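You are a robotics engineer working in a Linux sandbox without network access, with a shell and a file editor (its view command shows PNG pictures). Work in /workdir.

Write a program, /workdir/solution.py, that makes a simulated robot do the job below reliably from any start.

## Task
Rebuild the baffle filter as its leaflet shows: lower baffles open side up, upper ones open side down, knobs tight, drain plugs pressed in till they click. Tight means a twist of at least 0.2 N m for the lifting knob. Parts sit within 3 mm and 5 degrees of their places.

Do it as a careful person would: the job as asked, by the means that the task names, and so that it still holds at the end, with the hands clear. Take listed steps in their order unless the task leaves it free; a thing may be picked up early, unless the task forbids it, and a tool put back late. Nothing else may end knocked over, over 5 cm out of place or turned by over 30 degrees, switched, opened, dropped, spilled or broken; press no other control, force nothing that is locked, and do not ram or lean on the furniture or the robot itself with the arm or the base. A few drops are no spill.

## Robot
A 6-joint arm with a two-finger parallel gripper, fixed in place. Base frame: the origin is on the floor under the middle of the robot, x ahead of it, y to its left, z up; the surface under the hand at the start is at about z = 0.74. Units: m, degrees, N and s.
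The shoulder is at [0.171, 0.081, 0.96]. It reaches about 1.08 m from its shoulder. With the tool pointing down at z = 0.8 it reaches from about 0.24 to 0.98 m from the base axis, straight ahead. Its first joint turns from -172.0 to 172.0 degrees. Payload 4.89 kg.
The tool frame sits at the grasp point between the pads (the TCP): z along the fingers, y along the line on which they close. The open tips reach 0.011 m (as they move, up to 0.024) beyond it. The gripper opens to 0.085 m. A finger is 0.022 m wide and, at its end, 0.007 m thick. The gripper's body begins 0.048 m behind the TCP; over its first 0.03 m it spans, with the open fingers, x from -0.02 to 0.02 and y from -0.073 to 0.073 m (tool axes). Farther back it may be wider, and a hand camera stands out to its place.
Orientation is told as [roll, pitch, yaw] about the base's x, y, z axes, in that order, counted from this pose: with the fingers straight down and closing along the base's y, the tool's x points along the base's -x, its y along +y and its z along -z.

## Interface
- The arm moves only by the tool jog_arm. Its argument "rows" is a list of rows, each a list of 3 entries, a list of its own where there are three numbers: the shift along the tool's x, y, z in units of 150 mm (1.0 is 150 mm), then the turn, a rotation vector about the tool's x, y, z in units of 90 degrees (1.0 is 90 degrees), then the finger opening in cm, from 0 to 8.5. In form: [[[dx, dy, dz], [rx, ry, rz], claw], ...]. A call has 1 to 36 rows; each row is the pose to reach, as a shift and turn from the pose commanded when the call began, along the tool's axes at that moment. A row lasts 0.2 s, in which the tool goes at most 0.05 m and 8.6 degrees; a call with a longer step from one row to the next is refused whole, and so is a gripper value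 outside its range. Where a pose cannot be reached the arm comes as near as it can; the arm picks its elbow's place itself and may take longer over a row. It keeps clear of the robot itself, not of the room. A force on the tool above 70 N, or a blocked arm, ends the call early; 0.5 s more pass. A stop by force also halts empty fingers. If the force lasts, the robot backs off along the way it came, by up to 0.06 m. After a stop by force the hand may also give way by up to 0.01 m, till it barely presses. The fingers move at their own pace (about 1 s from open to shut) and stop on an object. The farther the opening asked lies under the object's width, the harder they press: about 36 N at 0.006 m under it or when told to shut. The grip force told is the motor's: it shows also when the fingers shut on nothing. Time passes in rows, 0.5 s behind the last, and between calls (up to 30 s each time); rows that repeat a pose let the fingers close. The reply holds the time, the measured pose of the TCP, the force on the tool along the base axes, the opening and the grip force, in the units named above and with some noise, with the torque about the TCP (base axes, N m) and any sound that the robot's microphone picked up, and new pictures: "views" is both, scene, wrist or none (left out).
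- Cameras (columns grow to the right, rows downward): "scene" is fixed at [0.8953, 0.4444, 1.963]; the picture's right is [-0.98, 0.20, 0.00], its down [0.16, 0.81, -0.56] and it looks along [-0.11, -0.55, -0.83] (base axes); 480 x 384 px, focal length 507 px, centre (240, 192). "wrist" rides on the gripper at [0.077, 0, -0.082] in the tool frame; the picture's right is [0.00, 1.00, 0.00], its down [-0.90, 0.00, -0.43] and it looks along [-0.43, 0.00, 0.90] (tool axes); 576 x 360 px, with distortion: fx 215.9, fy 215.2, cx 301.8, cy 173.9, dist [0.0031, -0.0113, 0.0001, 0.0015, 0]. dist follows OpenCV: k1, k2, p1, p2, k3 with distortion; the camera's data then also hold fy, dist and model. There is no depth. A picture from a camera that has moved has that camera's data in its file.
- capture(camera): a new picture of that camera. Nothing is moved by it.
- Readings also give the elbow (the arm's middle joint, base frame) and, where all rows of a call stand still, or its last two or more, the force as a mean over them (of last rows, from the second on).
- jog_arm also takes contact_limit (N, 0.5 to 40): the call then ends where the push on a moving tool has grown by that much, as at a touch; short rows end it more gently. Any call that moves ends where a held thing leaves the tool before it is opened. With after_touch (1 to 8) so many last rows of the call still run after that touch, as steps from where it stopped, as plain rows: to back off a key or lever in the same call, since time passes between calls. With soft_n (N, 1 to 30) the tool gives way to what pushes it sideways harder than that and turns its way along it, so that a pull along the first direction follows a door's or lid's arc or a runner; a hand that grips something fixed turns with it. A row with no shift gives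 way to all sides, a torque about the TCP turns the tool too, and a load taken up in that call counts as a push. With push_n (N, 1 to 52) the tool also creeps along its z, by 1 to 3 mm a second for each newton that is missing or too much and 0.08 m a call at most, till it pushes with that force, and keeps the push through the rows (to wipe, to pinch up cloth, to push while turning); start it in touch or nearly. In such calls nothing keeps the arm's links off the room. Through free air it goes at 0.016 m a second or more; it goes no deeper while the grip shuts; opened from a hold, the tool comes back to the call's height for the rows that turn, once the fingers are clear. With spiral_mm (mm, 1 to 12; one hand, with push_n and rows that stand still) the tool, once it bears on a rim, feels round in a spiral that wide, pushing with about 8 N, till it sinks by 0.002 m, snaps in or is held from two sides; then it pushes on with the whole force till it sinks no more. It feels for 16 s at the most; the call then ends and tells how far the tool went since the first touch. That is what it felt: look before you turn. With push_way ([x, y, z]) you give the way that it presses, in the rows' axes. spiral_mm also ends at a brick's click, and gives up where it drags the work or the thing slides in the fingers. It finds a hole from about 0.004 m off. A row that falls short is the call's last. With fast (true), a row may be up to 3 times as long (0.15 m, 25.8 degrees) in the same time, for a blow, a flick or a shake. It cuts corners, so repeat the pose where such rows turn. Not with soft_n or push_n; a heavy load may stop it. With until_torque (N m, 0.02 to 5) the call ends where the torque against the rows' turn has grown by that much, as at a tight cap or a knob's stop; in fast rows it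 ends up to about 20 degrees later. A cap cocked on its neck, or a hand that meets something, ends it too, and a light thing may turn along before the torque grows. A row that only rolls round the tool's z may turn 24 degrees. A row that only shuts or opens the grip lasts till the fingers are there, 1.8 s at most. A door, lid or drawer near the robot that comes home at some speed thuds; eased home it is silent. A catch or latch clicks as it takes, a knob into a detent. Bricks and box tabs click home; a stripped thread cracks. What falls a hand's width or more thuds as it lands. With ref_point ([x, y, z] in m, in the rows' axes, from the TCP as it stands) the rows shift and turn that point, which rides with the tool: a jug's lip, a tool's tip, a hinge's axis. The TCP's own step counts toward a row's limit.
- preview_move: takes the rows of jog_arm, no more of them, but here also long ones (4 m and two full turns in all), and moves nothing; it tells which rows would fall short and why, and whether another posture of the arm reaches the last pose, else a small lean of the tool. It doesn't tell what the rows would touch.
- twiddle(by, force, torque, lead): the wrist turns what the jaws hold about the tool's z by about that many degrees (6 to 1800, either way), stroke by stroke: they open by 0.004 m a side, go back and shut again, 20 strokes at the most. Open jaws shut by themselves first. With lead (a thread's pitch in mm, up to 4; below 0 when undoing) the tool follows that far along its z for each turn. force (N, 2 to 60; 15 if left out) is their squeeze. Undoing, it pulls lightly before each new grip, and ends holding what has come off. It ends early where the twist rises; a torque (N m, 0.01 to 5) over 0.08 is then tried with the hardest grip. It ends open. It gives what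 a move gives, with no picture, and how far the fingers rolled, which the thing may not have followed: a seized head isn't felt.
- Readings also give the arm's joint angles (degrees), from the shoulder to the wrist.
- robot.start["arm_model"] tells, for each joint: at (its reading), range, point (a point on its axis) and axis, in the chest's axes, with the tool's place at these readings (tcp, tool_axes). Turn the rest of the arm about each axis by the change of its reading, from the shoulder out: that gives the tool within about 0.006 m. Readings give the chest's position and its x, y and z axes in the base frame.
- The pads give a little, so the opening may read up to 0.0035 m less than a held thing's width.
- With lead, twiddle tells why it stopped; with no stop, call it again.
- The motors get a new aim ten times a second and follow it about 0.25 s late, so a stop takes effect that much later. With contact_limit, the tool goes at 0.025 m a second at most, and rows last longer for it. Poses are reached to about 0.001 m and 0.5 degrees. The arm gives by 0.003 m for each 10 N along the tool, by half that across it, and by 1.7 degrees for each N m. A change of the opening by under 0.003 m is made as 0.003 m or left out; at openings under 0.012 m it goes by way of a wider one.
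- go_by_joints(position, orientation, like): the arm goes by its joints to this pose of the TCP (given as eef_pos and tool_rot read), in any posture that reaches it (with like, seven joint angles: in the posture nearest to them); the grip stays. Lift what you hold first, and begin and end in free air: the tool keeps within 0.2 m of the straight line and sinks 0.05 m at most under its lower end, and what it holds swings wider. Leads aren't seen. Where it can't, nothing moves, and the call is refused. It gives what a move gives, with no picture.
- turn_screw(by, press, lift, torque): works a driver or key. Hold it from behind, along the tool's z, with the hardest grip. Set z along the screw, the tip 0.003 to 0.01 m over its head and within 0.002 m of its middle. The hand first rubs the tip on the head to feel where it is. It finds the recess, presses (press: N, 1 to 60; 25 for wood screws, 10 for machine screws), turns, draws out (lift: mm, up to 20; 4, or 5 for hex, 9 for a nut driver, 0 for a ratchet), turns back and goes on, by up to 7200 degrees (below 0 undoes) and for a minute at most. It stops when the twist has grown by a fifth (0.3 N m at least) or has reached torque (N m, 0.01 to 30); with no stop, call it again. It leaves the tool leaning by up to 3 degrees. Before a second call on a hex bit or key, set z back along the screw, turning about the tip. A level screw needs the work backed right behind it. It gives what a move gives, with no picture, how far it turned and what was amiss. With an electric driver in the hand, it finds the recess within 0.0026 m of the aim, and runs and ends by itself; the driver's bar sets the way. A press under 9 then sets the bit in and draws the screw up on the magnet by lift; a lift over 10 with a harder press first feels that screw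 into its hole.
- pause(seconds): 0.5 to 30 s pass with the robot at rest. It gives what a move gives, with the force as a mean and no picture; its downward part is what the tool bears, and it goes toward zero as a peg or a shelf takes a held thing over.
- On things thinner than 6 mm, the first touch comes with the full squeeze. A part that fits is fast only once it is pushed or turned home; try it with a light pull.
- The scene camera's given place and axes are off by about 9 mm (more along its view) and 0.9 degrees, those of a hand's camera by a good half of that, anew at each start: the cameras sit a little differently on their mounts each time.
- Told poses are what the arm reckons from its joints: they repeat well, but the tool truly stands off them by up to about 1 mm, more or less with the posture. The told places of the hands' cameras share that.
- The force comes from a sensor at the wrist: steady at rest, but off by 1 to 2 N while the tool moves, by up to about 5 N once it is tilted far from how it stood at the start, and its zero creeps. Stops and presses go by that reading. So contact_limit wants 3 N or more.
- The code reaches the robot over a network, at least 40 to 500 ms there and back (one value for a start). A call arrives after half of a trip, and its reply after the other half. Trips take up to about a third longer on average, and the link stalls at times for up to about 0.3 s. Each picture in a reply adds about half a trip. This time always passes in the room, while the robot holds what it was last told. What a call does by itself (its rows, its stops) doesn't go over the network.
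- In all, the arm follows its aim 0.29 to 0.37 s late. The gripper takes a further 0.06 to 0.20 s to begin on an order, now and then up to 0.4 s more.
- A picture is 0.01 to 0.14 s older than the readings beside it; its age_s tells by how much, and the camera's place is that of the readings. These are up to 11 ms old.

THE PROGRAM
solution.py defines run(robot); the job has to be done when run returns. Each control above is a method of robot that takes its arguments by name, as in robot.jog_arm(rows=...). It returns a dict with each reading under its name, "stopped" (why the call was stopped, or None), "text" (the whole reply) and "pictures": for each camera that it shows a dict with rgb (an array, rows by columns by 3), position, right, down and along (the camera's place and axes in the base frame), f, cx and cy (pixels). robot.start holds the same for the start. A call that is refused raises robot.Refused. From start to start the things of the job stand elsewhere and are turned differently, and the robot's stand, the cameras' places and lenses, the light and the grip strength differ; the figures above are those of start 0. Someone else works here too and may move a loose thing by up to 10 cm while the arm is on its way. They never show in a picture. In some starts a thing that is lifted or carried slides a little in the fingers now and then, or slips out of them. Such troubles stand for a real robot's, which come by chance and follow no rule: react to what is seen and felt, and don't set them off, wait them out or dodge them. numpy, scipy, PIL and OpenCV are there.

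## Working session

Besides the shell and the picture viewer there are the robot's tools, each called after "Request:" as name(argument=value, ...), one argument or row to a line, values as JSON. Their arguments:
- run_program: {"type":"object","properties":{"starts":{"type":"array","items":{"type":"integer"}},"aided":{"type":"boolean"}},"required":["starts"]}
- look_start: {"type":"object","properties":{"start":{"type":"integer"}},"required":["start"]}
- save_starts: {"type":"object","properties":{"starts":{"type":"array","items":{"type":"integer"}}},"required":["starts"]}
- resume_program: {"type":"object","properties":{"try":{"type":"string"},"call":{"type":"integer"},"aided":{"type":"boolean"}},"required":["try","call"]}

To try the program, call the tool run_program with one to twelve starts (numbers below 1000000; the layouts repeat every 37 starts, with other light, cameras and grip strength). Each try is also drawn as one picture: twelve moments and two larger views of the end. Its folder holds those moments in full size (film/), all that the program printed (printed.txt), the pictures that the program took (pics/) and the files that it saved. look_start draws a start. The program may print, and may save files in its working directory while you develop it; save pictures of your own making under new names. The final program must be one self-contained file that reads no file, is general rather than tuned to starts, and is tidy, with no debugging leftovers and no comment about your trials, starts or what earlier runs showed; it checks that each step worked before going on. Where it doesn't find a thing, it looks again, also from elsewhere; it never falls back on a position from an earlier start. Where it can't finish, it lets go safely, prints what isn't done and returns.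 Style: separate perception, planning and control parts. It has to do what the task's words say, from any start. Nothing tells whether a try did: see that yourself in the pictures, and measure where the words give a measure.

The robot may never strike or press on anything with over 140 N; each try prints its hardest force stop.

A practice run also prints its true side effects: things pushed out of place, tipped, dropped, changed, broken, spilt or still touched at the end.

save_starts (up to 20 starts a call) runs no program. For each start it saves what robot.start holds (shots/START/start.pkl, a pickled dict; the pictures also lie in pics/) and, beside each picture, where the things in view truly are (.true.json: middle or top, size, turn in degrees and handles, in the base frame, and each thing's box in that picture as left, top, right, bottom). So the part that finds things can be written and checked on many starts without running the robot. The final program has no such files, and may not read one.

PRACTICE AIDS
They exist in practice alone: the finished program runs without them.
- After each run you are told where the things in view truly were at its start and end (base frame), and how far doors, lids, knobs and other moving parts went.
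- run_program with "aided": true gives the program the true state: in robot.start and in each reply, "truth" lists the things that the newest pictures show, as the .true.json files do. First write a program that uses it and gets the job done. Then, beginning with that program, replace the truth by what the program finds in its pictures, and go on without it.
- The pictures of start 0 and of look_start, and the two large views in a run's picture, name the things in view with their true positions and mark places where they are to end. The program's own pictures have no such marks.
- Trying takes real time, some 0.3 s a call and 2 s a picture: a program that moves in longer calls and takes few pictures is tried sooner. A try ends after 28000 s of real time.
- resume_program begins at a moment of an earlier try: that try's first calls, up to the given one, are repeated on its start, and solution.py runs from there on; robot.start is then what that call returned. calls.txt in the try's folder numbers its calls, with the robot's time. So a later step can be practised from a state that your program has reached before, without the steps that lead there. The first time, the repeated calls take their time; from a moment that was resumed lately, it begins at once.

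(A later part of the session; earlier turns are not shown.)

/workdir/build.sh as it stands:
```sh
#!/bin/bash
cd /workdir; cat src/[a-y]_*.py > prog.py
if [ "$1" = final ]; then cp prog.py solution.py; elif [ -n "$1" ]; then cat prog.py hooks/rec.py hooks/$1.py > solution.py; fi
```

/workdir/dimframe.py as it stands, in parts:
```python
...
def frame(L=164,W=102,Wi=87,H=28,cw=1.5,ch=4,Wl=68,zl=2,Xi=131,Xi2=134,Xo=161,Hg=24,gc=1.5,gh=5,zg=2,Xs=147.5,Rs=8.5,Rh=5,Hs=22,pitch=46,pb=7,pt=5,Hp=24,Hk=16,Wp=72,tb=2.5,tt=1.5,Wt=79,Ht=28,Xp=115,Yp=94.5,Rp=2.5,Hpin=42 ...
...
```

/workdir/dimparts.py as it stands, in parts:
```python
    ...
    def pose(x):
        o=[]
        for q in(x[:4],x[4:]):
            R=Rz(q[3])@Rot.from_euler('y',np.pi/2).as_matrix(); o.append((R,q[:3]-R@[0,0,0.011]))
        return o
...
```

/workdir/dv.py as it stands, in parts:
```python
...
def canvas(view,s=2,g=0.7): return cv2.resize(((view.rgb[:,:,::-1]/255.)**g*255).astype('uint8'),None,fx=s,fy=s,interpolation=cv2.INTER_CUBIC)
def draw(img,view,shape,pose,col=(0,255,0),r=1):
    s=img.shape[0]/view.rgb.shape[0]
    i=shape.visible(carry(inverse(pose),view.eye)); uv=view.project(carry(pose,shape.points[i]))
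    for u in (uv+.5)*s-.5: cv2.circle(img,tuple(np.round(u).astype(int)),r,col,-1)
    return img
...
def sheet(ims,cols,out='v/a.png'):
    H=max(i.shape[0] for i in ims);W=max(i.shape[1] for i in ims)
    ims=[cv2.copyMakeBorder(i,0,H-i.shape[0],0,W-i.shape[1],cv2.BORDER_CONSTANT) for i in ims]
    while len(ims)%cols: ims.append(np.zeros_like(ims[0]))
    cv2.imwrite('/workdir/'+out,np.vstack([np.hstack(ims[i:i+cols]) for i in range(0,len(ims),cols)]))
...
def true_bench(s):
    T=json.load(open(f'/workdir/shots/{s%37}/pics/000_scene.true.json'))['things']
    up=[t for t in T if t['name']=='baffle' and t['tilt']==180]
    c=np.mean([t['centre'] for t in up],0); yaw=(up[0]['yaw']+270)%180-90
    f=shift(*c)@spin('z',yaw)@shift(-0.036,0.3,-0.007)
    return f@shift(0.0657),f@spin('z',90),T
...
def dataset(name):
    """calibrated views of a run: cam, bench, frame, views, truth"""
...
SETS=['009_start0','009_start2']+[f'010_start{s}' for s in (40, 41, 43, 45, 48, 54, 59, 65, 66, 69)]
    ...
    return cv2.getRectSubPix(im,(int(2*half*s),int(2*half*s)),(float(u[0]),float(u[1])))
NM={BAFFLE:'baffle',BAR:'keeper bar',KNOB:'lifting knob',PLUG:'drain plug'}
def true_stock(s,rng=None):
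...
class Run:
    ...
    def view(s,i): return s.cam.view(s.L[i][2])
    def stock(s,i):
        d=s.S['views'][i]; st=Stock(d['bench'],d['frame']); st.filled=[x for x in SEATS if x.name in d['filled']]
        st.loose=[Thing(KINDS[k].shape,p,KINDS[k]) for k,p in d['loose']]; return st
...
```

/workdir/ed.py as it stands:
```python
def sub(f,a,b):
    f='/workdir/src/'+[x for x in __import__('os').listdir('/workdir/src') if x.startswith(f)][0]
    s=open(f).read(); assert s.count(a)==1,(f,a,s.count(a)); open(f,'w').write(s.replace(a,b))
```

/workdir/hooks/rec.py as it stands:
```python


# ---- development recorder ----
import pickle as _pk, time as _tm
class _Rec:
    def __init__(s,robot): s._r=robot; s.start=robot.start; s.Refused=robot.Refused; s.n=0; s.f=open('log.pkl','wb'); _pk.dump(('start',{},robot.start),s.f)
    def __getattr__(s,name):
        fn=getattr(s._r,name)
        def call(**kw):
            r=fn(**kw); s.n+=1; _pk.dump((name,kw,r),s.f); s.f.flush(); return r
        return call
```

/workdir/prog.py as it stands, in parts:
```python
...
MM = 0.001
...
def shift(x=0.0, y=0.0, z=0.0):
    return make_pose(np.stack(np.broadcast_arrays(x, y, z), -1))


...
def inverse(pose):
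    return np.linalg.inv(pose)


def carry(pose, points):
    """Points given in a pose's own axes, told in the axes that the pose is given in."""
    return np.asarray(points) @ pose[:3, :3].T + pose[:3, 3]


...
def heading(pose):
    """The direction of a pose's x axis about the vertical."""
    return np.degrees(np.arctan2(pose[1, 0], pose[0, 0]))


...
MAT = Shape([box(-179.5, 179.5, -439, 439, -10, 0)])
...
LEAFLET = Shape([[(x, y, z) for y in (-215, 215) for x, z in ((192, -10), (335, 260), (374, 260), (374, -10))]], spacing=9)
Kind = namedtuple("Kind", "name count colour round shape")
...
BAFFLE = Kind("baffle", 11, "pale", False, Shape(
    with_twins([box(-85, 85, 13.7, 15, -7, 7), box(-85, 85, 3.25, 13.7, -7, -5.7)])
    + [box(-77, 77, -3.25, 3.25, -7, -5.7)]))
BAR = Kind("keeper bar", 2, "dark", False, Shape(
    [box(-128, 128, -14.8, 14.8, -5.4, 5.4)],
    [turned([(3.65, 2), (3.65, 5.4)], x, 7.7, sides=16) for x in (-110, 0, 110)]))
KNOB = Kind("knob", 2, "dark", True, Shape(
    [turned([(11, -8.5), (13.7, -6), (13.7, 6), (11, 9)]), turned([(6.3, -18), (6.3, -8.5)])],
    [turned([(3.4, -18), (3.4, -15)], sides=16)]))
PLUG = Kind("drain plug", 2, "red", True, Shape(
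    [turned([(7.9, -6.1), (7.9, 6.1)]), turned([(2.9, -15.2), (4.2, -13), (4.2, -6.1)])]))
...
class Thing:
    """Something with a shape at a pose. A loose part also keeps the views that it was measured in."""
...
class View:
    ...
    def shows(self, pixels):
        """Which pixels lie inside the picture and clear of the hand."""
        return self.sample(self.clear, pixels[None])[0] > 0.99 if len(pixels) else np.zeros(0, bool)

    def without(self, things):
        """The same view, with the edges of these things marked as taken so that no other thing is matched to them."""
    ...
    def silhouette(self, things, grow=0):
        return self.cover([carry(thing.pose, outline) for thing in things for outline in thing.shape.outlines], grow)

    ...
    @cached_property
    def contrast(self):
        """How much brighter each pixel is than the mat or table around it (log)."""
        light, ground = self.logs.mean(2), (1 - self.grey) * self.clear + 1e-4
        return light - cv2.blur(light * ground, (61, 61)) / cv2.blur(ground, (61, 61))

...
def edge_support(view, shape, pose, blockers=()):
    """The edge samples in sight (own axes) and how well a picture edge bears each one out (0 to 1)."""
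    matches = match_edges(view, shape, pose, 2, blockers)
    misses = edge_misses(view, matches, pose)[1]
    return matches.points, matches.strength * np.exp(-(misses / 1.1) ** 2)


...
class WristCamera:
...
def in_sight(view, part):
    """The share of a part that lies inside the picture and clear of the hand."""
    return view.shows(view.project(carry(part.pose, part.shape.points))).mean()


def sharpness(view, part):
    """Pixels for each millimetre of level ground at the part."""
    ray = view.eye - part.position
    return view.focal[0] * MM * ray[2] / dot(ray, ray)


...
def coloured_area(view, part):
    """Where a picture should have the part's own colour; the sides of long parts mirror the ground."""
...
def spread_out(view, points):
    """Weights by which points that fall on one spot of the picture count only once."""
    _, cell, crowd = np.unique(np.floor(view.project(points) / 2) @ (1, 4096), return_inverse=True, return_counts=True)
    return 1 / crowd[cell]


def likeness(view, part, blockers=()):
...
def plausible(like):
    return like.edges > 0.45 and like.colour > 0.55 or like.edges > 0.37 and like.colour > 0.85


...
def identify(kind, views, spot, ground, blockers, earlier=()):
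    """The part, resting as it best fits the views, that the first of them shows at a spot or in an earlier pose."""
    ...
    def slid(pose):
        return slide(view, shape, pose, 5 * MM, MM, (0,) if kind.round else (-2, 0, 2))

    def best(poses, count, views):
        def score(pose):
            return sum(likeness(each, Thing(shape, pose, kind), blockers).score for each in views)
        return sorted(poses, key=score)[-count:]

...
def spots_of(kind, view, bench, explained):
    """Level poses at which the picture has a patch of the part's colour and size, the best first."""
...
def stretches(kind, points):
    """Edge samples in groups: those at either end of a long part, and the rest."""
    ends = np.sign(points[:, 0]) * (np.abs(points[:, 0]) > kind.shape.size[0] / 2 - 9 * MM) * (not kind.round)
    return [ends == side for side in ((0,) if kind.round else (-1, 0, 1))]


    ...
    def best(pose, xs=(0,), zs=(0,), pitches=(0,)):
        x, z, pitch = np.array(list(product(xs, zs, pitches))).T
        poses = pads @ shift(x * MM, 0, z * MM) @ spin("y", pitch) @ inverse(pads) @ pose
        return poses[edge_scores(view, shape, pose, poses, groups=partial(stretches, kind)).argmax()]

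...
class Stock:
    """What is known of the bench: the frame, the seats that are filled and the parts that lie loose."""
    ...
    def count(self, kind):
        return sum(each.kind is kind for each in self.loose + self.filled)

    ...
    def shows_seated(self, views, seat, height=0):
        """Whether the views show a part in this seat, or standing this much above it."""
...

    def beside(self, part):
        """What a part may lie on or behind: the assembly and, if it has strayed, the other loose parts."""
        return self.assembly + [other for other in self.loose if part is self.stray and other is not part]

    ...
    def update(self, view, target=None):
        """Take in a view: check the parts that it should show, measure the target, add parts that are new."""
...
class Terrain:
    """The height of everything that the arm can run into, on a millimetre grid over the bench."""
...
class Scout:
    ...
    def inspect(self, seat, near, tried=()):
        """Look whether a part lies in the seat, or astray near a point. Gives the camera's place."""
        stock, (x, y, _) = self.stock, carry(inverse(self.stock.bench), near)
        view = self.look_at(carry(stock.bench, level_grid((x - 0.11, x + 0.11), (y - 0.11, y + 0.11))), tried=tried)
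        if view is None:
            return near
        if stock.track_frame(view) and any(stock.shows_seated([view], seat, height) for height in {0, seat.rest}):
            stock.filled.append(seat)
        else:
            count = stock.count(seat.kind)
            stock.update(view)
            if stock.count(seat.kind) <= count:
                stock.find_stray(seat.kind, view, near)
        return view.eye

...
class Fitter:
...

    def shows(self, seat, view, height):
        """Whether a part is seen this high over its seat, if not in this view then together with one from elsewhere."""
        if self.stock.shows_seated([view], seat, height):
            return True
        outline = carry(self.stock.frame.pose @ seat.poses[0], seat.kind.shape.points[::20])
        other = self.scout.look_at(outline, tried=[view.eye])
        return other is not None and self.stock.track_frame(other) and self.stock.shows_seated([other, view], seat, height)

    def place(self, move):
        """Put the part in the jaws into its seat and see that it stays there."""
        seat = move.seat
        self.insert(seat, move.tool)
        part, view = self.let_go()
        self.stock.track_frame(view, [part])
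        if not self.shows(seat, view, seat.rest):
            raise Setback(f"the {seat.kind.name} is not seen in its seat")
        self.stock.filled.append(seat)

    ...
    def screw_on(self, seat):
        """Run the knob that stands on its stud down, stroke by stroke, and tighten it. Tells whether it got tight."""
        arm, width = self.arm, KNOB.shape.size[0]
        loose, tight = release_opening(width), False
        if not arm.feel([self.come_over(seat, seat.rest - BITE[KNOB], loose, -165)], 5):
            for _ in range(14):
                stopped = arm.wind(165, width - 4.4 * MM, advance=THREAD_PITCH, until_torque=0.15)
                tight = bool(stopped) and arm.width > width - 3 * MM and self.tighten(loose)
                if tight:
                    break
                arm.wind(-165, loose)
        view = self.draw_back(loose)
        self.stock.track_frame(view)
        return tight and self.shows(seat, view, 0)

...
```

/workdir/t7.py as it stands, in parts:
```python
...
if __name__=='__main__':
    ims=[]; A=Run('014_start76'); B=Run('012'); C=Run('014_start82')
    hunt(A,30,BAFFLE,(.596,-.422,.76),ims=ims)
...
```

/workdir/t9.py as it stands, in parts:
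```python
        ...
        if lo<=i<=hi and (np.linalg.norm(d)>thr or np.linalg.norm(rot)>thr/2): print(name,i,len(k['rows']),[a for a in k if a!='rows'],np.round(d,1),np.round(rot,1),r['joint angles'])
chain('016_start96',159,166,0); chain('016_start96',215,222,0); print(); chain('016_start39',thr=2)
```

```bash
cd /workdir; export OMP_NUM_THREADS=1 OPENBLAS_NUM_THREADS=1; time python3 replay.py 017_start100 017_start85 017_start75; cat > t.py <<'E'
from dv import *
R=Run('017_start100'); ims=[]
for i in (4,5,6,7,95,100,101,103):
    v=R.view(i); im=canvas(v,1.2,0.8)
    nxt=min(k for k in R.S['views'] if k>max(i,7))
    for p in R.stock(nxt).loose:
        if p.kind in (BAFFLE,BAR): draw(im,v,p.shape,p.pose,(0,255,0) if p.kind is BAFFLE else (0,0,255),0)
    cv2.putText(im,str(i),(5,20),0,.7,(0,255,255),2); ims.append(im)
sheet(ims,3)
E
python3 t.py
```

```text
upper baffle 3: the jaws missed the baffle
upper baffle 3: the baffle is not as it was seen
upper baffle 5: the baffle is not as it was seen
upper baffle 5: the baffle is not as it was seen
The filter is rebuilt.
017_start100 258 259 79
upper baffle 2: stopped in row 7: the held thing left the tool; the commanded pose is now the measured one
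upper baffle 4: stopped in row 6: the held thing left the tool; the commanded pose is now the measured one
The filter is rebuilt.
017_start85 252 253 71
lower baffle 4: the jaws missed the baffle
lower baffle 4: the baffle is not as it was seen
The filter is rebuilt.
017_start75 242 243 70
real	4m32.928s
user	4m29.716s
sys	0m2.090s
```

View /workdir/v/a.png

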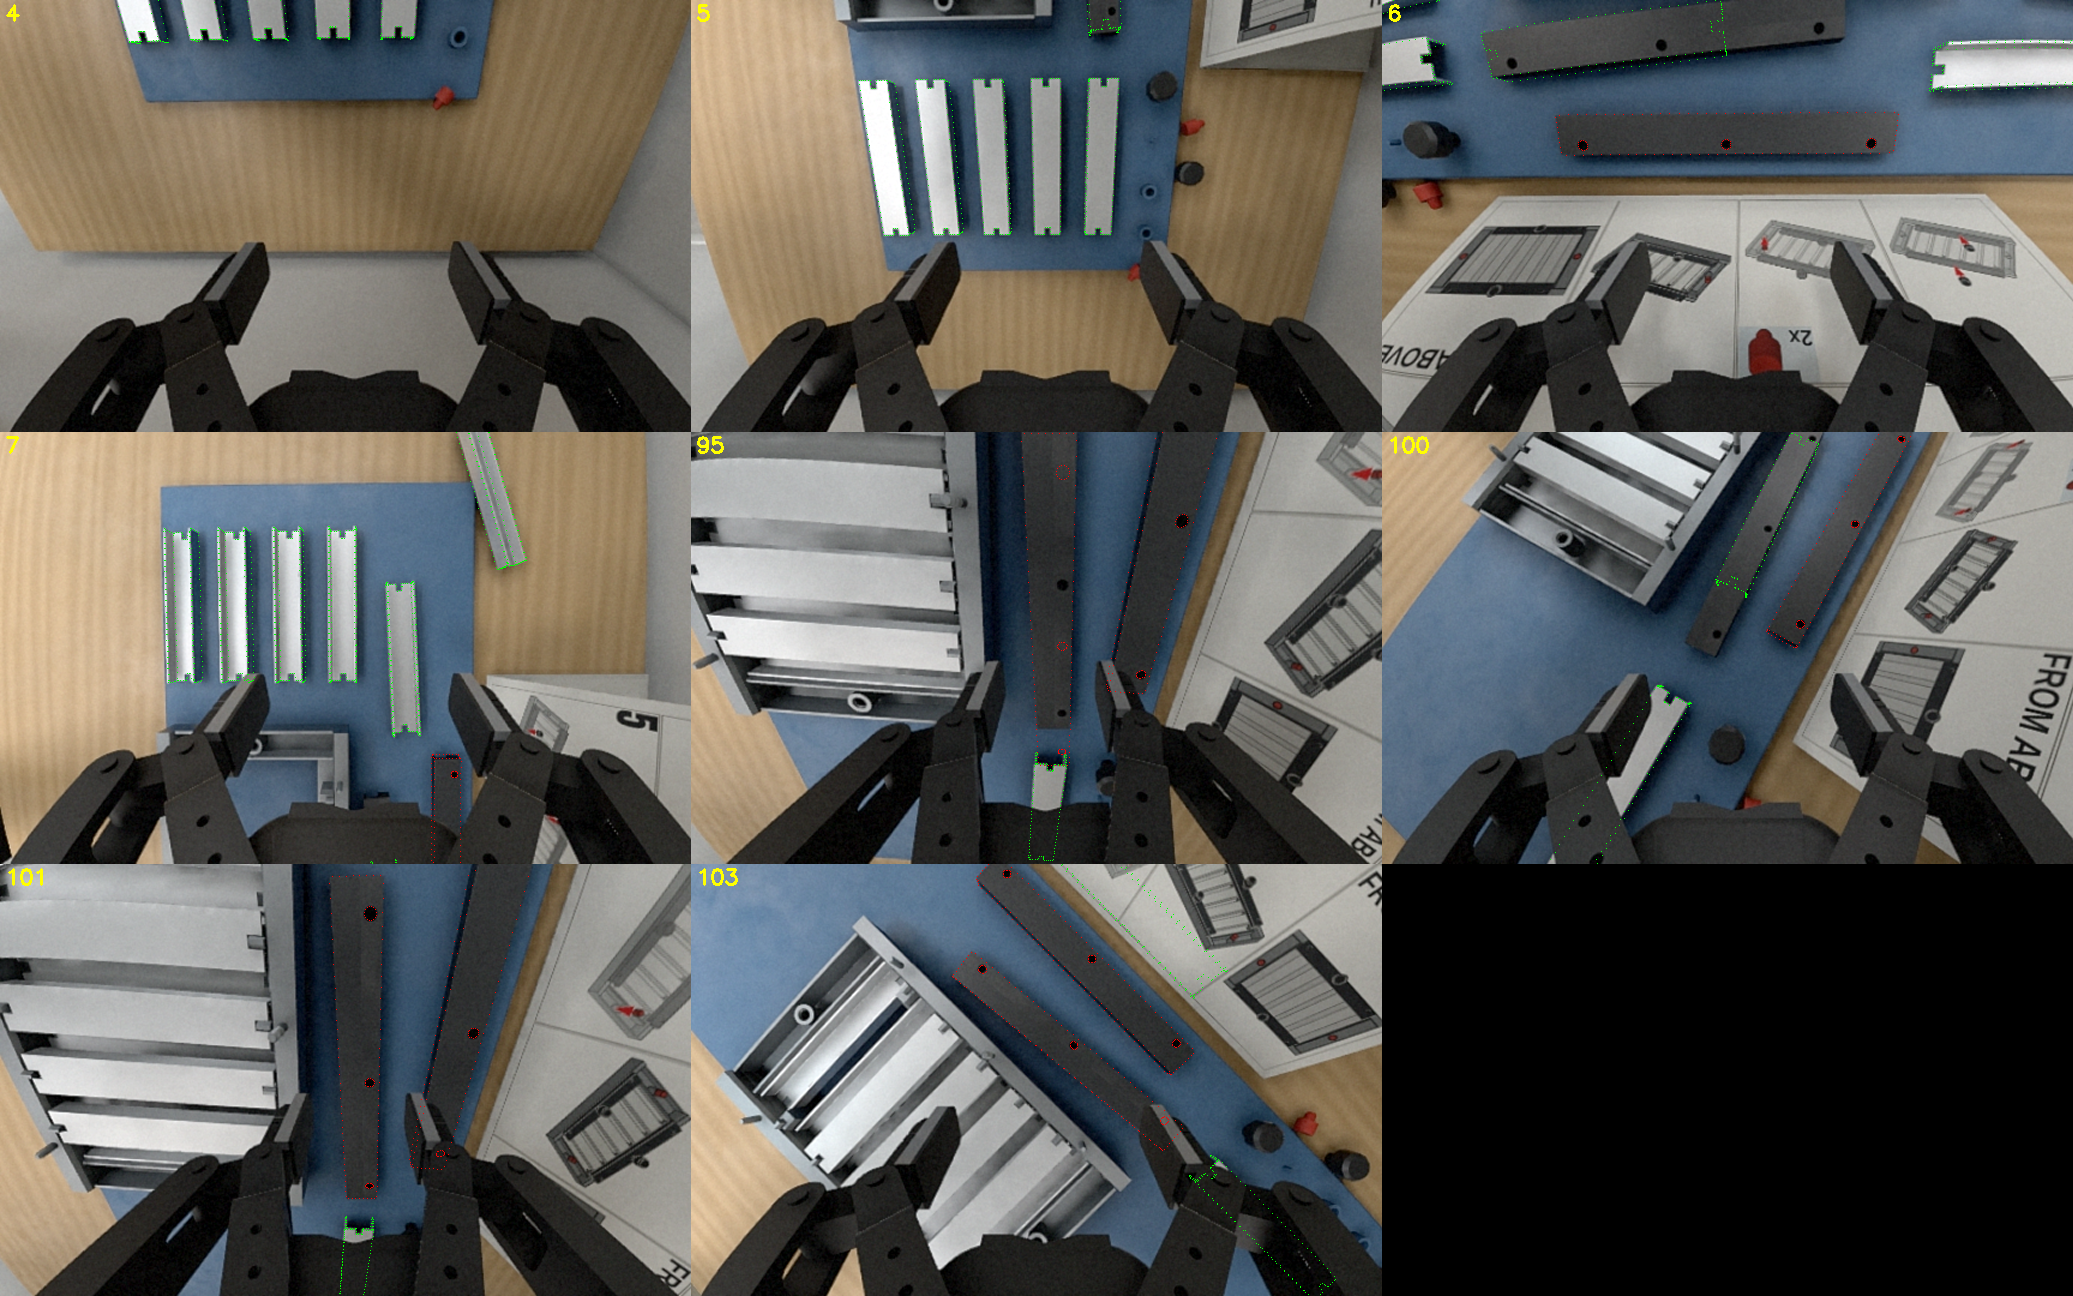

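```bash
cd /workdir; export OMP_NUM_THREADS=1 OPENBLAS_NUM_THREADS=1; cat > t10.py <<'E'
from dv import *
def ends(view,part,blockers):
    points,support=edge_support(view,part.shape,part.pose,blockers)
    w=spread_out(view,carry(part.pose,points))
    gs=[g*w for g in stretches(part.kind,points)]
    return [ (support@g+1)/(g.sum()+2) for g in gs],[g.sum() for g in gs]
rows=[]
for name in ['014_start76','014_start82','015_start113','016_start96','016_start39','016_start71','017_start85','017_start75','017_start100']:
    R=Run(name); ks=sorted(R.S['views'])
    for i,j in zip(ks,ks[1:]):
        st=R.stock(j); v=R.view(i)
        for p in st.loose:
            if p.kind.round or in_sight(v,p)<.8 or sharpness(v,p)<.35: continue
            lk=likeness(v,p,st.assembly); e,n=ends(v,p,st.assembly)
            rows.append((name,i,p.kind.name,np.round(p.position*1000).astype(int).tolist(),lk.edges,lk.colour,min(e),e,n,sharpness(v,p),float(np.median(v.contrast[coloured_area(v,p)]))))
pickle.dump(rows,open('v/ends.pkl','wb'))
for k in ('baffle','keeper bar'):
    r=[x for x in rows if x[2]==k]; print(k,len(r),'weakest',np.percentile([x[6] for x in r],[0,1,2,5,10,25,50]),'contrast',np.percentile([x[10] for x in r],[0,1,2,5,25,50,75,95,99,100]))
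    for x in sorted(r,key=lambda x:x[6])[:14]: print('  ',x[0],x[1],x[3],f'e{x[4]:.2f} c{x[5]:.2f}',np.round(x[7],2),np.round(x[8]),f'sh{x[9]:.2f} con{x[10]:.2f}')
E
time python3 t10.py
```

```text
baffle 204 weakest [0.0875 0.2411 0.3065 0.3722 0.4193 0.5001 0.5956] contrast [0.0039 0.0394 0.2409 0.314  0.5393 0.7812 0.9096 1.3809 1.5534 1.7231]
   017_start100 128 [882, 92, 787] e0.09 c0.97 [0.46 0.09 0.09] [  9. 143.  39.] sh0.50 con0.75
   017_start100 100 [762, 69, 757] e0.59 c0.94 [0.23 0.88 0.47] [28. 72. 18.] sh0.62 con0.50
   016_start71 17 [897, -339, 757] e0.53 c0.99 [0.51 0.59 0.24] [ 25. 136.  28.] sh0.55 con0.53
   016_start71 10 [863, -278, 757] e0.60 c1.00 [0.59 0.68 0.25] [ 28. 135.  28.] sh0.59 con0.64
   014_start76 173 [641, -91, 747] e0.47 c0.94 [0.4  0.54 0.31] [ 37. 126.  25.] sh0.87 con0.00
   014_start82 70 [663, -155, 757] e0.46 c1.00 [0.47 0.31 0.64] [17. 74. 34.] sh0.72 con0.99
   016_start96 63 [423, -644, 757] e0.74 c1.00 [0.79 0.9  0.31] [ 4. 75. 27.] sh0.74 con1.13
   014_start76 174 [638, -91, 747] e0.46 c0.96 [0.33 0.5  0.42] [ 23. 134.  28.] sh1.04 con0.02
   016_start71 32 [1026, -335, 757] e0.50 c0.98 [0.35 0.57 0.42] [ 46. 120.  15.] sh0.50 con0.50
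   017_start100 55 [715, -205, 757] e0.72 c0.99 [0.7  0.86 0.37] [24. 75. 28.] sh0.55 con0.90
   014_start82 7 [658, 502, 757] e0.51 c1.00 [0.7  0.37 0.74] [ 24. 112.  19.] sh0.65 con0.80
   015_start113 17 [934, -304, 757] e0.60 c0.99 [0.43 0.69 0.38] [ 26. 138.  29.] sh0.55 con0.60
   016_start39 29 [1048, -340, 753] e0.54 c0.98 [0.38 0.54 0.74] [ 39. 127.  18.] sh0.36 con0.26
   016_start96 63 [466, -686, 757] e0.70 c0.99 [0.76 0.78 0.39] [25. 73. 23.] sh0.54 con0.91
keeper bar 12 weakest [0.3009 0.3054 0.3098 0.3232 0.3572 0.5    0.6435] contrast [-0.3549 -0.3513 -0.3478 -0.3372 -0.1451 -0.0464  0.0373  0.0768  0.0904  0.0938]
   017_start100 99 [767, 4, 755] e0.50 c0.83 [0.3  0.59 0.34] [ 15. 137.  14.] sh0.57 con-0.11
   017_start100 98 [767, 4, 755] e0.51 c0.64 [0.34 0.57 0.61] [ 13. 125.  13.] sh0.81 con0.09
   017_start85 71 [769, 145, 755] e0.71 c0.96 [0.5  0.7  0.71] [  0. 130.  11.] sh0.51 con0.02
   017_start100 100 [831, 95, 755] e0.89 c0.95 [0.5  0.9  0.83] [ 0. 99. 21.] sh0.58 con-0.11
   017_start75 112 [647, -511, 755] e0.79 c0.88 [0.53 0.82 0.66] [ 12. 132.  14.] sh0.39 con-0.08
   017_start100 95 [767, 4, 755] e0.56 c0.78 [0.73 0.57 0.65] [  2. 108.  10.] sh0.98 con0.05
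   016_start39 66 [761, -556, 755] e0.75 c0.96 [0.76 0.71 0.79] [14. 99. 15.] sh0.44 con-0.24
   017_start85 94 [769, 145, 755] e0.85 c0.94 [0.84 0.85 0.72] [ 24. 129.   3.] sh0.50 con-0.01
   017_start100 103 [831, 95, 755] e0.94 c0.94 [0.78 0.94 0.86] [  8. 142.  14.] sh0.76 con-0.32
   016_start39 66 [717, -511, 755] e0.79 c0.91 [0.85 0.79 0.8 ] [ 15. 120.  14.] sh0.57 con0.03
   014_start82 116 [779, 146, 755] e0.83 c0.92 [0.8  0.84 0.81] [ 13. 137.  13.] sh0.70 con-0.35
   017_start100 101 [763, 50, 755] e0.92 c0.74 [0.86 0.91 0.9 ] [ 10. 107.  10.] sh0.95 con0.06
real	0m4.583s
user	0m4.208s
sys	0m0.314s
```

```bash
cd /workdir; export OMP_NUM_THREADS=1 OPENBLAS_NUM_THREADS=1; cat > t.py <<'E'
from dv import *
R=Run('017_start100'); ims=[]
for i in (6,95,98,100):
    v=R.view(i); st=R.stock(max(i,8)); bl=st.assembly
    explained=v.silhouette([Thing(LEAFLET,st.bench),*bl],1); ground=Terrain(st.bench,bl)
    for spot in spots_of(BAR,v,st.bench,explained):
        p=identify(BAR,[v],spot,ground,bl); print(i,np.round(spot[:3,3]*1000),round(heading(spot)),'->',np.round(p.position*1000),round(heading(p.pose)),np.round(likeness(v,p,bl),2),round(in_sight(v,p),2))
    ims+= [cv2.cvtColor((v.dark*255).astype('uint8'),cv2.COLOR_GRAY2BGR),cv2.cvtColor((v.pale*255).astype('uint8'),cv2.COLOR_GRAY2BGR)]
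sheet(ims,4)
E
python3 t.py
```

```text
6 [834.  94. 762.] 92 -> [831.  95. 755.] -90 [735.55   0.93   0.95] 1.0
95 [768.   1. 762.] 92 -> [767.   4. 755.] -85 [448.98   0.56   0.78] 0.96
98 [771.  49. 762.] 92 -> [767.  50. 755.] -87 [218.09   0.51   0.71] 0.75
100 [831.  88. 762.] 92 -> [831.  95. 755.] -90 [429.25   0.93   0.95] 0.9
```

View /workdir/v/a.png

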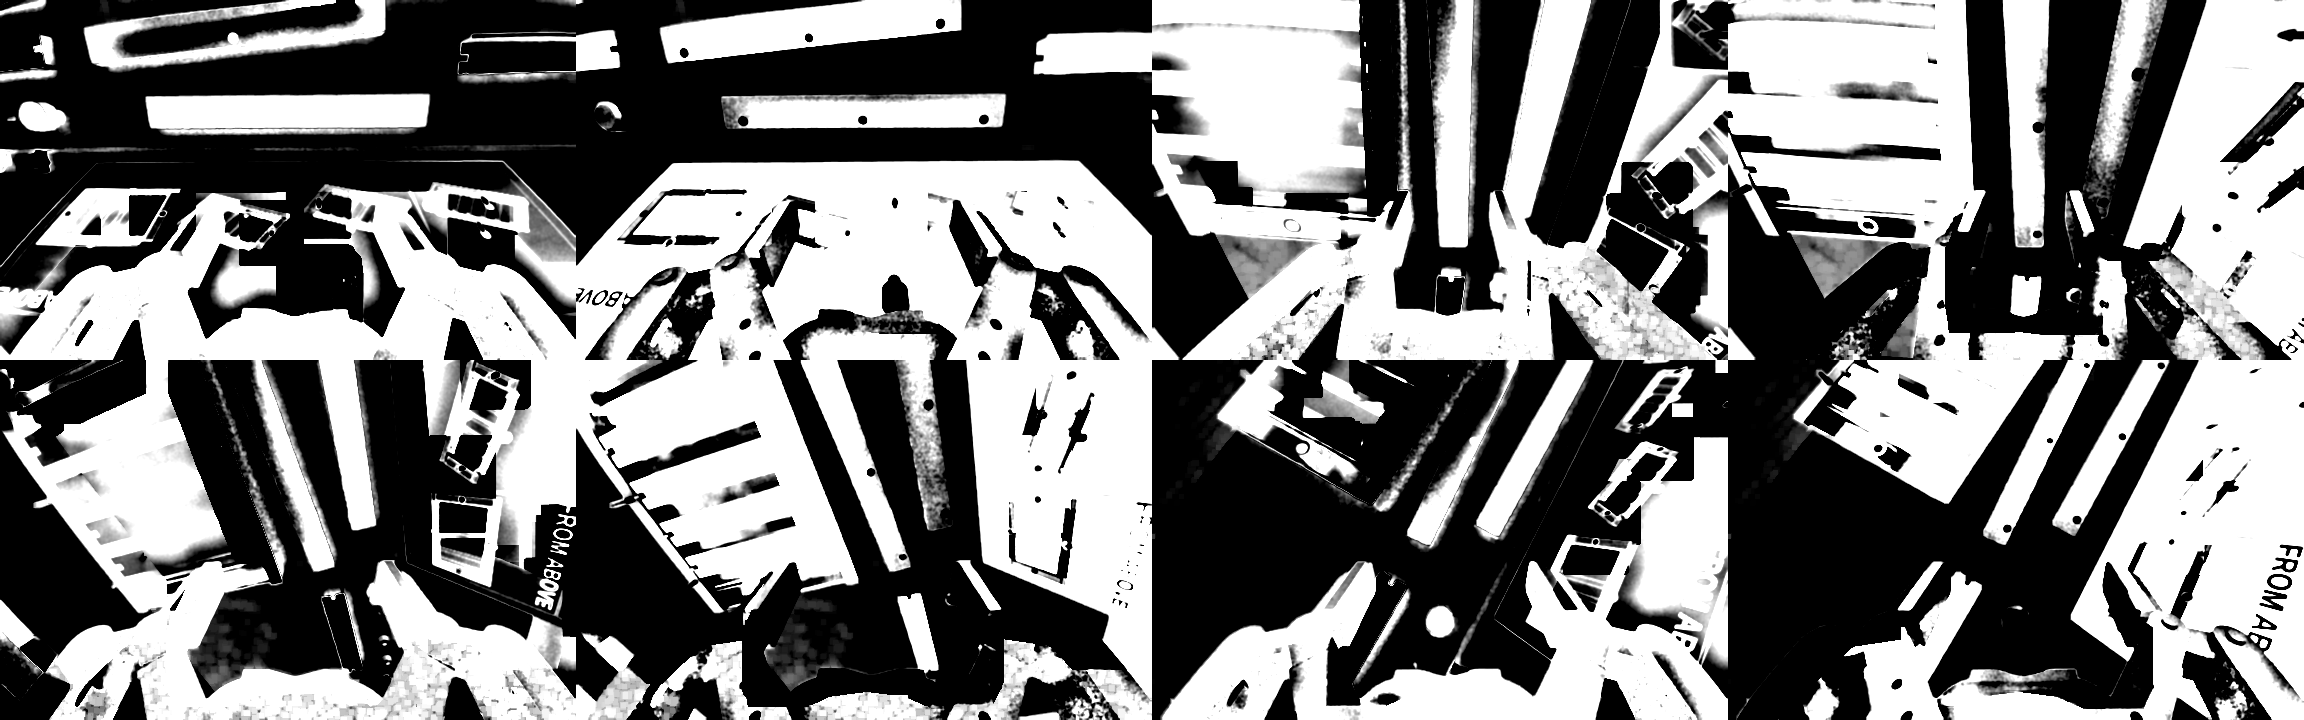

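```bash
cd /workdir; export OMP_NUM_THREADS=1 OPENBLAS_NUM_THREADS=1; cat > t11.py <<'E'
# survey regression: the survey views of recorded runs against the truth
from dv import *
def surveyed(name):
    if name in SETS:
        cam,bench,fr,V,T=dataset(name); V=V[:12]
    else:
        R=Run(name); i=min(R.S['views']); st=R.stock(max(k for k in R.S['views'] if k<12)); bench,fr=st.bench,st.frame.pose
        V=[R.view(k) for k in range(i,i+4)]; V=sorted(V,key=lambda view: abs(carry(inverse(bench), view.eye)[1])); T=true_bench(int(name.split('start')[1]))[2]
    st=Stock(bench,fr); t=time.time()
    for v in V: st.update(v)
    T=[x for x in T if x['name'] in NM.values()]; out=[]; used=set()
    for p in st.loose:
        c=[(np.linalg.norm((np.array(x['centre'])-p.position)[:2]),k) for k,x in enumerate(T) if x['name']==NM[p.kind]]
        d,k=min(c,default=(1,-1))
        if d>(.008 if p.kind.round else .004): out.append(f"EXTRA {p.kind.name[:6]}{np.round(p.position*1000).astype(int).tolist()} {d*1000:.0f}" if p.kind is not PLUG else '')
        else:
            used.add(k)
            if p.kind is BAFFLE and (p.pose[2,2]<0)!=(T[k]['tilt']>90): out.append('FLIP')
    out+=[f"MISS {x['name'][-6:]}{x['centre']}" for k,x in enumerate(T) if k not in used]
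    print(name,len(st.loose),f'{time.time()-t:.0f}s',' '.join(out),flush=True)
for name in sys.argv[1:] or ['014_start76','014_start82','015_start113','016_start96','016_start39','016_start71','017_start85','017_start75','017_start100']+SETS: surveyed(name)
E
time python3 t11.py
```

```text
014_start76 17 7s 
014_start82 17 5s EXTRA knob[727, -52, 764] 15  MISS g knob[0.725, -0.037, 0.763]Traceback (most recent call last):
  File "/workdir/t11.py", line 21, in <module>
    for name in sys.argv[1:] or ['014_start76','014_start82','015_start113','016_start96','016_start39','016_start71','017_start85','017_start75','017_start100']+SETS: surveyed(name)
                                                                                                                                                                        ~~~~~~~~^^^^^^
  File "/workdir/t11.py", line 8, in surveyed
    V=[R.view(k) for k in range(i,i+4)]; V=sorted(V,key=lambda view: abs(carry(inverse(bench), view.eye)[1])); T=true_bench(int(name.split('start')[1]))[2]
       ~~~~~~^^^
  File "/workdir/dv.py", line 64, in view
    def view(s,i): return s.cam.view(s.L[i][2])
                          ~~~~~~~~~~^^^^^^^^^^^
  File "/workdir/prog.py", line 676, in view
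    picture = reply["pictures"]["wrist"]
              ~~~~~~~~~~~~~~~~~^^^^^^^^^
KeyError: 'wrist'

real	0m12.180s
user	0m11.931s
sys	0m0.284s
```

```bash
cd /workdir; export OMP_NUM_THREADS=1 OPENBLAS_NUM_THREADS=1; sed -i "s/V=\[R.view(k) for k in range(i,i+4)\]/V=[R.view(k) for k in sorted(R.S['views'])[:4]]/" t11.py; time python3 t11.py > v/t11_old.txt; cat v/t11_old.txt
```

```text
014_start76 17 6s 
014_start82 17 5s EXTRA knob[727, -52, 764] 15  MISS g knob[0.725, -0.037, 0.763]
015_start113 17 5s 
016_start96 17 4s 
016_start39 17 7s 
016_start71 17 4s  
017_start85 17 6s 
017_start75 17 9s 
017_start100 17 7s EXTRA baffle[767, 10, 757] 215  MISS er bar[0.763, 0.05, 0.755]
009_start0 15 18s  MISS g knob[0.674, -0.646, 0.763] MISS g knob[0.637, -0.682, 0.763]
009_start2 16 14s EXTRA keeper[750, -480, 755] 46  MISS er bar[0.717, -0.512, 0.755] MISS g knob[0.628, -0.694, 0.763]
010_start40 17 24s 
010_start41 17 22s EXTRA baffle[1099, -199, 752] 9  MISS baffle[1.091, -0.194, 0.757]
010_start43 16 27s  MISS baffle[0.304, -0.523, 0.757]
010_start45 17 18s 
010_start48 17 22s 
010_start54 17 17s 
010_start59 17 16s 
010_start65 15 18s  MISS baffle[0.269, -0.559, 0.757] MISS baffle[0.311, -0.601, 0.757]
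010_start66 17 20s  
010_start69 17 24s 
real	4m53.338s
user	4m50.883s
sys	0m3.330s
```

```bash
cd /workdir; export OMP_NUM_THREADS=1 OPENBLAS_NUM_THREADS=1; cat > t.py <<'E'
from ed import sub
sub('a_','BAR = Kind("keeper bar", 2, "dark", False','BAR = Kind("keeper bar", 2, "dull", False')
sub('b_','''    @cached_property
    def dark(self):
        dull = self.solid_grey * np.clip((0.5 - self.contrast) / 0.25, 0, 1)
        return np.maximum(dull, np.clip((-self.contrast - 0.25) / 0.6, 0, 1)) * (1 - self.red)
''','''    def darker_than(self, contrast):
        """How surely each pixel is a grey under this contrast, or too dark to have a colour."""
        grey = self.solid_grey * np.clip((contrast - self.contrast) / 0.25, 0, 1)
        return np.maximum(grey, np.clip((-self.contrast - 0.25) / 0.6, 0, 1)) * (1 - self.red)

    @cached_property
    def dull(self):
        return self.darker_than(0.85)

    @cached_property
    def dark(self):
        return self.darker_than(0.5)
''')
sub('d_','''    if uneven:
        nudges =''','''    if not kind.round:
        guesses.append(slid(best([guesses[-1] @ shift(x * MM) for x in range(-64, 65, 8)], 1, views)[0]))
    if uneven:
        nudges =''')
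sub('d_','''        for kind in (BAR, BAFFLE, KNOB, PLUG):
            for spot in spots_of(kind, view, self.bench, explained):
                part = identify(kind, [view], spot, ground, blockers)
                outline = view.silhouette([part], 1)
                if plausible(likeness(view, part, blockers)) and explained[outline].mean() < 0.45:
                    explained = explained | outline
                    if in_sight(view, part) > (0.9 if kind.round else 0.65) and sharpness(view, part) > 0.35:
                        self.loose.append(part)
''','''        for rivals in ((BAR, BAFFLE), (KNOB,), (PLUG,)):
            parts = [identify(kind, [view], spot, ground, blockers)
                     for kind in rivals for spot in spots_of(kind, view, self.bench, explained)]
            likes = {part: likeness(view, part, blockers) for part in parts}
            for part in sorted(parts, key=likes.get, reverse=True):
                outline = view.silhouette([part], 1)
                if plausible(likes[part]) and explained[outline].mean() < 0.45:
                    explained = explained | outline
                    if in_sight(view, part) > (0.9 if part.kind.round else 0.65) and sharpness(view, part) > 0.35:
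                        self.loose.append(part)
''')
sub('d_','''coloured = like.colour > 0.5 or kind.colour == "dark"    # dark parts may glare''','''coloured = like.colour > 0.5 or kind in (BAR, KNOB)    # these may glare''')
sub('d_','''        ground, rest = Terrain(self.bench, known), view.without([*known, Thing(MAT, self.bench), Thing(LEAFLET, self.bench)])
''','''        ground, rest = Terrain(self.bench, known), view.without([*known, Thing(MAT, self.bench)])
        rest.taken[view.silhouette([Thing(LEAFLET, self.bench)], 1)] = 1
''')
sub('t_','''        self.counted = self.stock.count(seat.kind)
        return move
''','''        self.counted = min(self.stock.count(seat.kind), seat.kind.count)
        return move
''')
sub('t_','''                    self.counted = self.stock.count(seat.kind)
''','''                    self.counted = min(self.stock.count(seat.kind), seat.kind.count)
''')
E
python3 t.py; ./build.sh; time python3 t11.py > v/t11_new.txt; cat v/t11_new.txt
```

```text
014_start76 17 7s 
014_start82 17 6s EXTRA knob[727, -52, 764] 15  MISS g knob[0.725, -0.037, 0.763]
015_start113 17 6s 
016_start96 17 5s 
016_start39 17 9s 
016_start71 17 6s  
017_start85 17 8s 
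017_start75 17 10s 
017_start100 17 8s 
009_start0 15 21s  MISS g knob[0.674, -0.646, 0.763] MISS g knob[0.637, -0.682, 0.763]
009_start2 16 17s  MISS g knob[0.628, -0.694, 0.763]
010_start40 17 26s 
010_start41 17 20s EXTRA baffle[1099, -199, 752] 9  MISS baffle[1.091, -0.194, 0.757]
010_start43 16 25s  MISS baffle[0.304, -0.523, 0.757]
010_start45 17 21s 
010_start48 17 25s 
010_start54 17 21s 
010_start59 17 19s 
010_start65 15 22s  MISS baffle[0.269, -0.559, 0.757] MISS baffle[0.311, -0.601, 0.757]
010_start66 17 26s  
010_start69 17 32s 
real	5m41.446s
user	5m39.111s
sys	0m3.051s
```

```bash
cd /workdir; export OMP_NUM_THREADS=1 OPENBLAS_NUM_THREADS=1; cat > t.py <<'E'
from ed import sub
sub('d_','''    def beside(self, part):''','''    def shows_filled(self, views, seat):
        """Whether the views show a part in this seat, fast or not yet."""
        return any(self.shows_seated(views, seat, height) for height in sorted({seat.rest, 0}, reverse=True))

    def beside(self, part):''')
sub('t_','''any(stock.shows_seated([view], seat, height) for height in {0, seat.rest}):''','''stock.shows_filled([view], seat):''')
sub('t_','''    def shows(self, seat, view, height):
        """Whether a part is seen this high over its seat, if not in this view then together with one from elsewhere."""
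        if self.stock.shows_seated([view], seat, height):
            return True''','''    def confirm(self, shows, view, seat):
        """Whether a test of the seat holds, if not in this view then together with one from elsewhere."""
        if shows([view], seat):
            return True''')
sub('t_','self.stock.shows_seated([other, view], seat, height)','shows([other, view], seat)')
sub('t_','if not self.shows(seat, view, seat.rest):','if not self.confirm(self.stock.shows_filled, view, seat):')
sub('t_','return tight and self.shows(seat, view, 0)','return tight and self.confirm(self.stock.shows_seated, view, seat)')
E
python3 t.py; ./build.sh dbg; python3 -m pyflakes prog.py 2>&1 | head
```

```text
python3.13: No module named pyflakes
```

Request:
run_program(
  starts=[91,77,104,80],
)

```text
start 91: the program ran to its end; ended at 959 s after 285 calls; force stops 0; side effects: none; picture: runs/018_start91/film.png
truly, at the start (base frame, m): baffle middle [0.678, -0.108, 0.757], turned -54.0 degrees; baffle middle [0.718, -0.186, 0.757], turned 120.0 degrees; baffle middle [0.778, -0.219, 0.757], turned -45.0 degrees; baffle middle [0.82, -0.262, 0.757], turned -45.0 degrees; baffle middle [0.863, -0.304, 0.757], turned -45.0 degrees; baffle middle [0.905, -0.346, 0.757], turned -45.0 degrees; baffle middle [0.269, -0.559, 0.757], turned 135.0 degrees; baffle middle [0.311, -0.601, 0.757], turned 135.0 degrees; baffle middle [0.354, -0.643, 0.757], turned 135.0 degrees; baffle middle [0.396, -0.686, 0.757], turned 135.0 degrees; baffle middle [0.438, -0.728, 0.757], turned 135.0 degrees; keeper bar middle [0.646, -0.512, 0.755], turned -135.0 degrees; keeper bar middle [0.69, -0.556, 0.755], turned 45.0 degrees; lifting knob middle [0.532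, -0.716, 0.763], turned -135.0 degrees; lifting knob middle [0.465, -0.892, 0.753], turned 74.0 degrees; drain plug middle [0.365, -0.495, 0.758], turned 111.0 degrees
truly, at the end (base frame, m): baffle middle [0.447, -0.465, 0.763], turned -131.0 degrees; baffle middle [0.477, -0.431, 0.763], turned 49.0 degrees; baffle middle [0.507, -0.396, 0.763], turned 49.0 degrees; baffle middle [0.536, -0.361, 0.763], turned -131.0 degrees; baffle middle [0.566, -0.325, 0.763], turned -131.0 degrees; baffle middle [0.598, -0.291, 0.763], turned -131.0 degrees; baffle middle [0.462, -0.448, 0.771], turned -131.0 degrees; baffle middle [0.492, -0.413, 0.771], turned -131.0 degrees; baffle middle [0.522, -0.379, 0.771], turned -131.0 degrees; baffle middle [0.552, -0.343, 0.771], turned -131.0 degrees; baffle middle [0.582, -0.31, 0.771], turned -131.0 degrees; keeper bar middle [0.457, -0.322, 0.783], turned -131.0 degrees; keeper bar middle [0.587, -0.435, 0.783], turned 49.0 degrees; lifting knob middle [0.451, -0.317, 0.802], turned -148.0 degrees; lifting knob middle [0.593, -0.44, 0.802], turned 44.0 degrees; drain plug middle [0.602, -0.285, 0.771], turned 130.0 degrees
upper baffle 1: the fingers met something beside the baffle
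drain plug 1: the drain plug is not seen in its seat
drain plug 1: the fingers met something beside the drain plug
drain plug 1: the fingers met something beside the drain plug
drain plug 1: the drain plug is not as it was seen
drain plug 1: the fingers met something beside the drain plug
drain plug 1: the drain plug is not as it was seen
drain plug 1: the drain plug is not as it was seen
drain plug 1: the jaws missed the drain plug
drain plug 1: the jaws missed the drain plug
Stopped: dev limit.
Not done: drain plug 1, drain plug 2.

start 77: the program ran to its end; ended at 719 s after 246 calls; force stops 0; side effects: none; picture: runs/018_start77/film.png
truly, at the start (base frame, m): baffle middle [0.745, -0.112, 0.757], turned -10.0 degrees; baffle middle [0.806, -0.177, 0.757], turned -45.0 degrees; baffle middle [0.849, -0.219, 0.757], turned -45.0 degrees; baffle middle [0.891, -0.262, 0.757], turned -45.0 degrees; baffle middle [0.933, -0.304, 0.757], turned -45.0 degrees; baffle middle [1.027, -0.334, 0.757], turned -27.0 degrees; baffle middle [0.339, -0.559, 0.757], turned 135.0 degrees; baffle middle [0.382, -0.601, 0.757], turned 135.0 degrees; baffle middle [0.424, -0.643, 0.757], turned 135.0 degrees; baffle middle [0.467, -0.686, 0.757], turned 135.0 degrees; baffle middle [0.509, -0.728, 0.757], turned 135.0 degrees; keeper bar middle [0.717, -0.512, 0.755], turned -135.0 degrees; keeper bar middle [0.761, -0.556, 0.755], turned 45.0 degrees; lifting knob middle [0.626, -0.658, 0.763], turned 101.0 degrees; lifting knob middle [0.306, -0.685, 0.763], turned -142.0 degrees; drain plug middle [0.327, -0.738, 0.758], turned 172.0 degrees
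truly, at the end (base frame, m): baffle middle [0.53, -0.487, 0.763], turned -135.0 degrees; baffle middle [0.563, -0.455, 0.763], turned -135.0 degrees; baffle middle [0.596, -0.422, 0.763], turned -135.0 degrees; baffle middle [0.628, -0.39, 0.763], turned -135.0 degrees; baffle middle [0.659, -0.357, 0.763], turned -135.0 degrees; baffle middle [0.692, -0.325, 0.763], turned 45.0 degrees; baffle middle [0.546, -0.471, 0.771], turned -135.0 degrees; baffle middle [0.578, -0.438, 0.771], turned -135.0 degrees; baffle middle [0.611, -0.406, 0.771], turned -135.0 degrees; baffle middle [0.644, -0.374, 0.771], turned -135.0 degrees; baffle middle [0.676, -0.341, 0.771], turned -135.0 degrees; keeper bar middle [0.55, -0.346, 0.783], turned -135.0 degrees; keeper bar middle [0.672, -0.467, 0.783], turned 45.0 degrees; lifting knob middle [0.677, -0.472, 0.802], turned 93.0 degrees; lifting knob middle [0.545, -0.339, 0.802], turned -140.0 degrees; drain plug middle [0.715, -0.302, 0.774], turned -66.0 degrees
lower baffle 6: the baffle is not seen in its seat
upper baffle 2: the jaws missed the baffle
upper baffle 2: the baffle is not as it was seen
The filter is rebuilt.

start 104: the program ran to its end; ended at 655 s after 230 calls; force stops 0; side effects: none; picture: runs/018_start104/film.png
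truly, at the start (base frame, m): baffle middle [0.707, -0.066, 0.755], turned -66.0 degrees; baffle middle [0.7, -0.212, 0.757], turned -45.0 degrees; baffle middle [0.742, -0.255, 0.757], turned -45.0 degrees; baffle middle [0.785, -0.297, 0.757], turned -45.0 degrees; baffle middle [0.827, -0.339, 0.757], turned -45.0 degrees; baffle middle [0.907, -0.378, 0.757], turned 109.0 degrees; baffle middle [0.233, -0.594, 0.757], turned 135.0 degrees; baffle middle [0.276, -0.636, 0.757], turned 135.0 degrees; baffle middle [0.318, -0.679, 0.757], turned 135.0 degrees; baffle middle [0.361, -0.721, 0.757], turned 135.0 degrees; baffle middle [0.403, -0.764, 0.757], turned 135.0 degrees; keeper bar middle [0.568, -0.598, 0.755], turned -141.0 degrees; keeper bar middle [0.655, -0.591, 0.755], turned 45.0 degrees; lifting knob middle [0.52, -0.742, 0.763], turned -85.0 degrees; lifting knob middle [0.412, -0.902, 0.753], turned 10.0 degrees; drain plug middle [0.283, -0.814, 0.758], turned 93.0 degrees
truly, at the end (base frame, m): baffle middle [0.423, -0.523, 0.763], turned -135.0 degrees; baffle middle [0.456, -0.49, 0.763], turned -135.0 degrees; baffle middle [0.489, -0.458, 0.763], turned -135.0 degrees; baffle middle [0.522, -0.426, 0.763], turned -135.0 degrees; baffle middle [0.44, -0.507, 0.771], turned -135.0 degrees; baffle middle [0.472, -0.474, 0.771], turned -135.0 degrees; baffle middle [0.505, -0.442, 0.771], turned -135.0 degrees; baffle middle [0.538, -0.41, 0.771], turned -135.0 degrees; keeper bar middle [0.445, -0.381, 0.783], turned -135.0 degrees; keeper bar middle [0.566, -0.503, 0.783], turned 45.0 degrees; lifting knob middle [0.438, -0.375, 0.802], turned -105.0 degrees; lifting knob middle [0.571, -0.508, 0.802], turned 3.0 degrees; drain plug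 middle [0.401, -0.546, 0.774], turned 75.0 degrees; drain plug middle [0.609, -0.337, 0.774], turned -29.0 degrees; filter frame middle [0.505, -0.441, 0.775], turned -135.0 degrees; filter board middle [0.552, -0.488, 0.75], turned -135.0 degrees
The filter is rebuilt.

start 80: the program ran to its end; ended at 807 s after 268 calls; force stops 0; side effects: none; picture: runs/018_start80/film.png
truly, at the start (base frame, m): baffle middle [0.731, -0.044, 0.754], turned -45.0 degrees; baffle middle [0.771, -0.141, 0.757], turned -45.0 degrees; baffle middle [0.813, -0.184, 0.757], turned -45.0 degrees; baffle middle [0.856, -0.226, 0.757], turned -45.0 degrees; baffle middle [0.898, -0.269, 0.757], turned -45.0 degrees; baffle middle [0.94, -0.311, 0.757], turned -45.0 degrees; baffle middle [0.304, -0.523, 0.757], turned 135.0 degrees; baffle middle [0.346, -0.566, 0.757], turned 135.0 degrees; baffle middle [0.389, -0.608, 0.757], turned 135.0 degrees; baffle middle [0.431, -0.651, 0.757], turned 135.0 degrees; baffle middle [0.474, -0.693, 0.757], turned 135.0 degrees; keeper bar middle [0.705, -0.453, 0.755], turned -138.0 degrees; keeper bar middle [0.726, -0.521, 0.755], turned 45.0 degrees; lifting knob middle [0.568, -0.681, 0.763], turned -135.0 degrees; lifting knob middle [0.478, -0.872, 0.753], turned -87.0 degrees; drain plug middle [0.322, -0.711, 0.758], turned -63.0 degrees
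truly, at the end (base frame, m): baffle middle [0.569, -0.528, 0.763], turned -136.0 degrees; baffle middle [0.603, -0.495, 0.763], turned 44.0 degrees; baffle middle [0.636, -0.463, 0.763], turned -136.0 degrees; baffle middle [0.668, -0.431, 0.763], turned -136.0 degrees; baffle middle [0.702, -0.398, 0.763], turned -136.0 degrees; baffle middle [0.734, -0.367, 0.763], turned -136.0 degrees; baffle middle [0.586, -0.511, 0.771], turned -136.0 degrees; baffle middle [0.618, -0.479, 0.771], turned -136.0 degrees; baffle middle [0.651, -0.447, 0.771], turned -136.0 degrees; baffle middle [0.684, -0.415, 0.771], turned -136.0 degrees; baffle middle [0.717, -0.382, 0.771], turned -135.0 degrees; keeper bar middle [0.591, -0.385, 0.783], turned -136.0 degrees; keeper bar middle [0.712, -0.508, 0.783], turned 44.0 degrees; lifting knob middle [0.585, -0.379, 0.802], turned -152.0 degrees; drain plug middle [0.546, -0.549, 0.774], turned 2.0 degrees; filter frame middle [0.651, -0.446, 0.775], turned -136.0 degrees
upper baffle 1: the fingers met something beside the baffle
knob 2: the knob is not in the jaws as it was
The filter is rebuilt.
```

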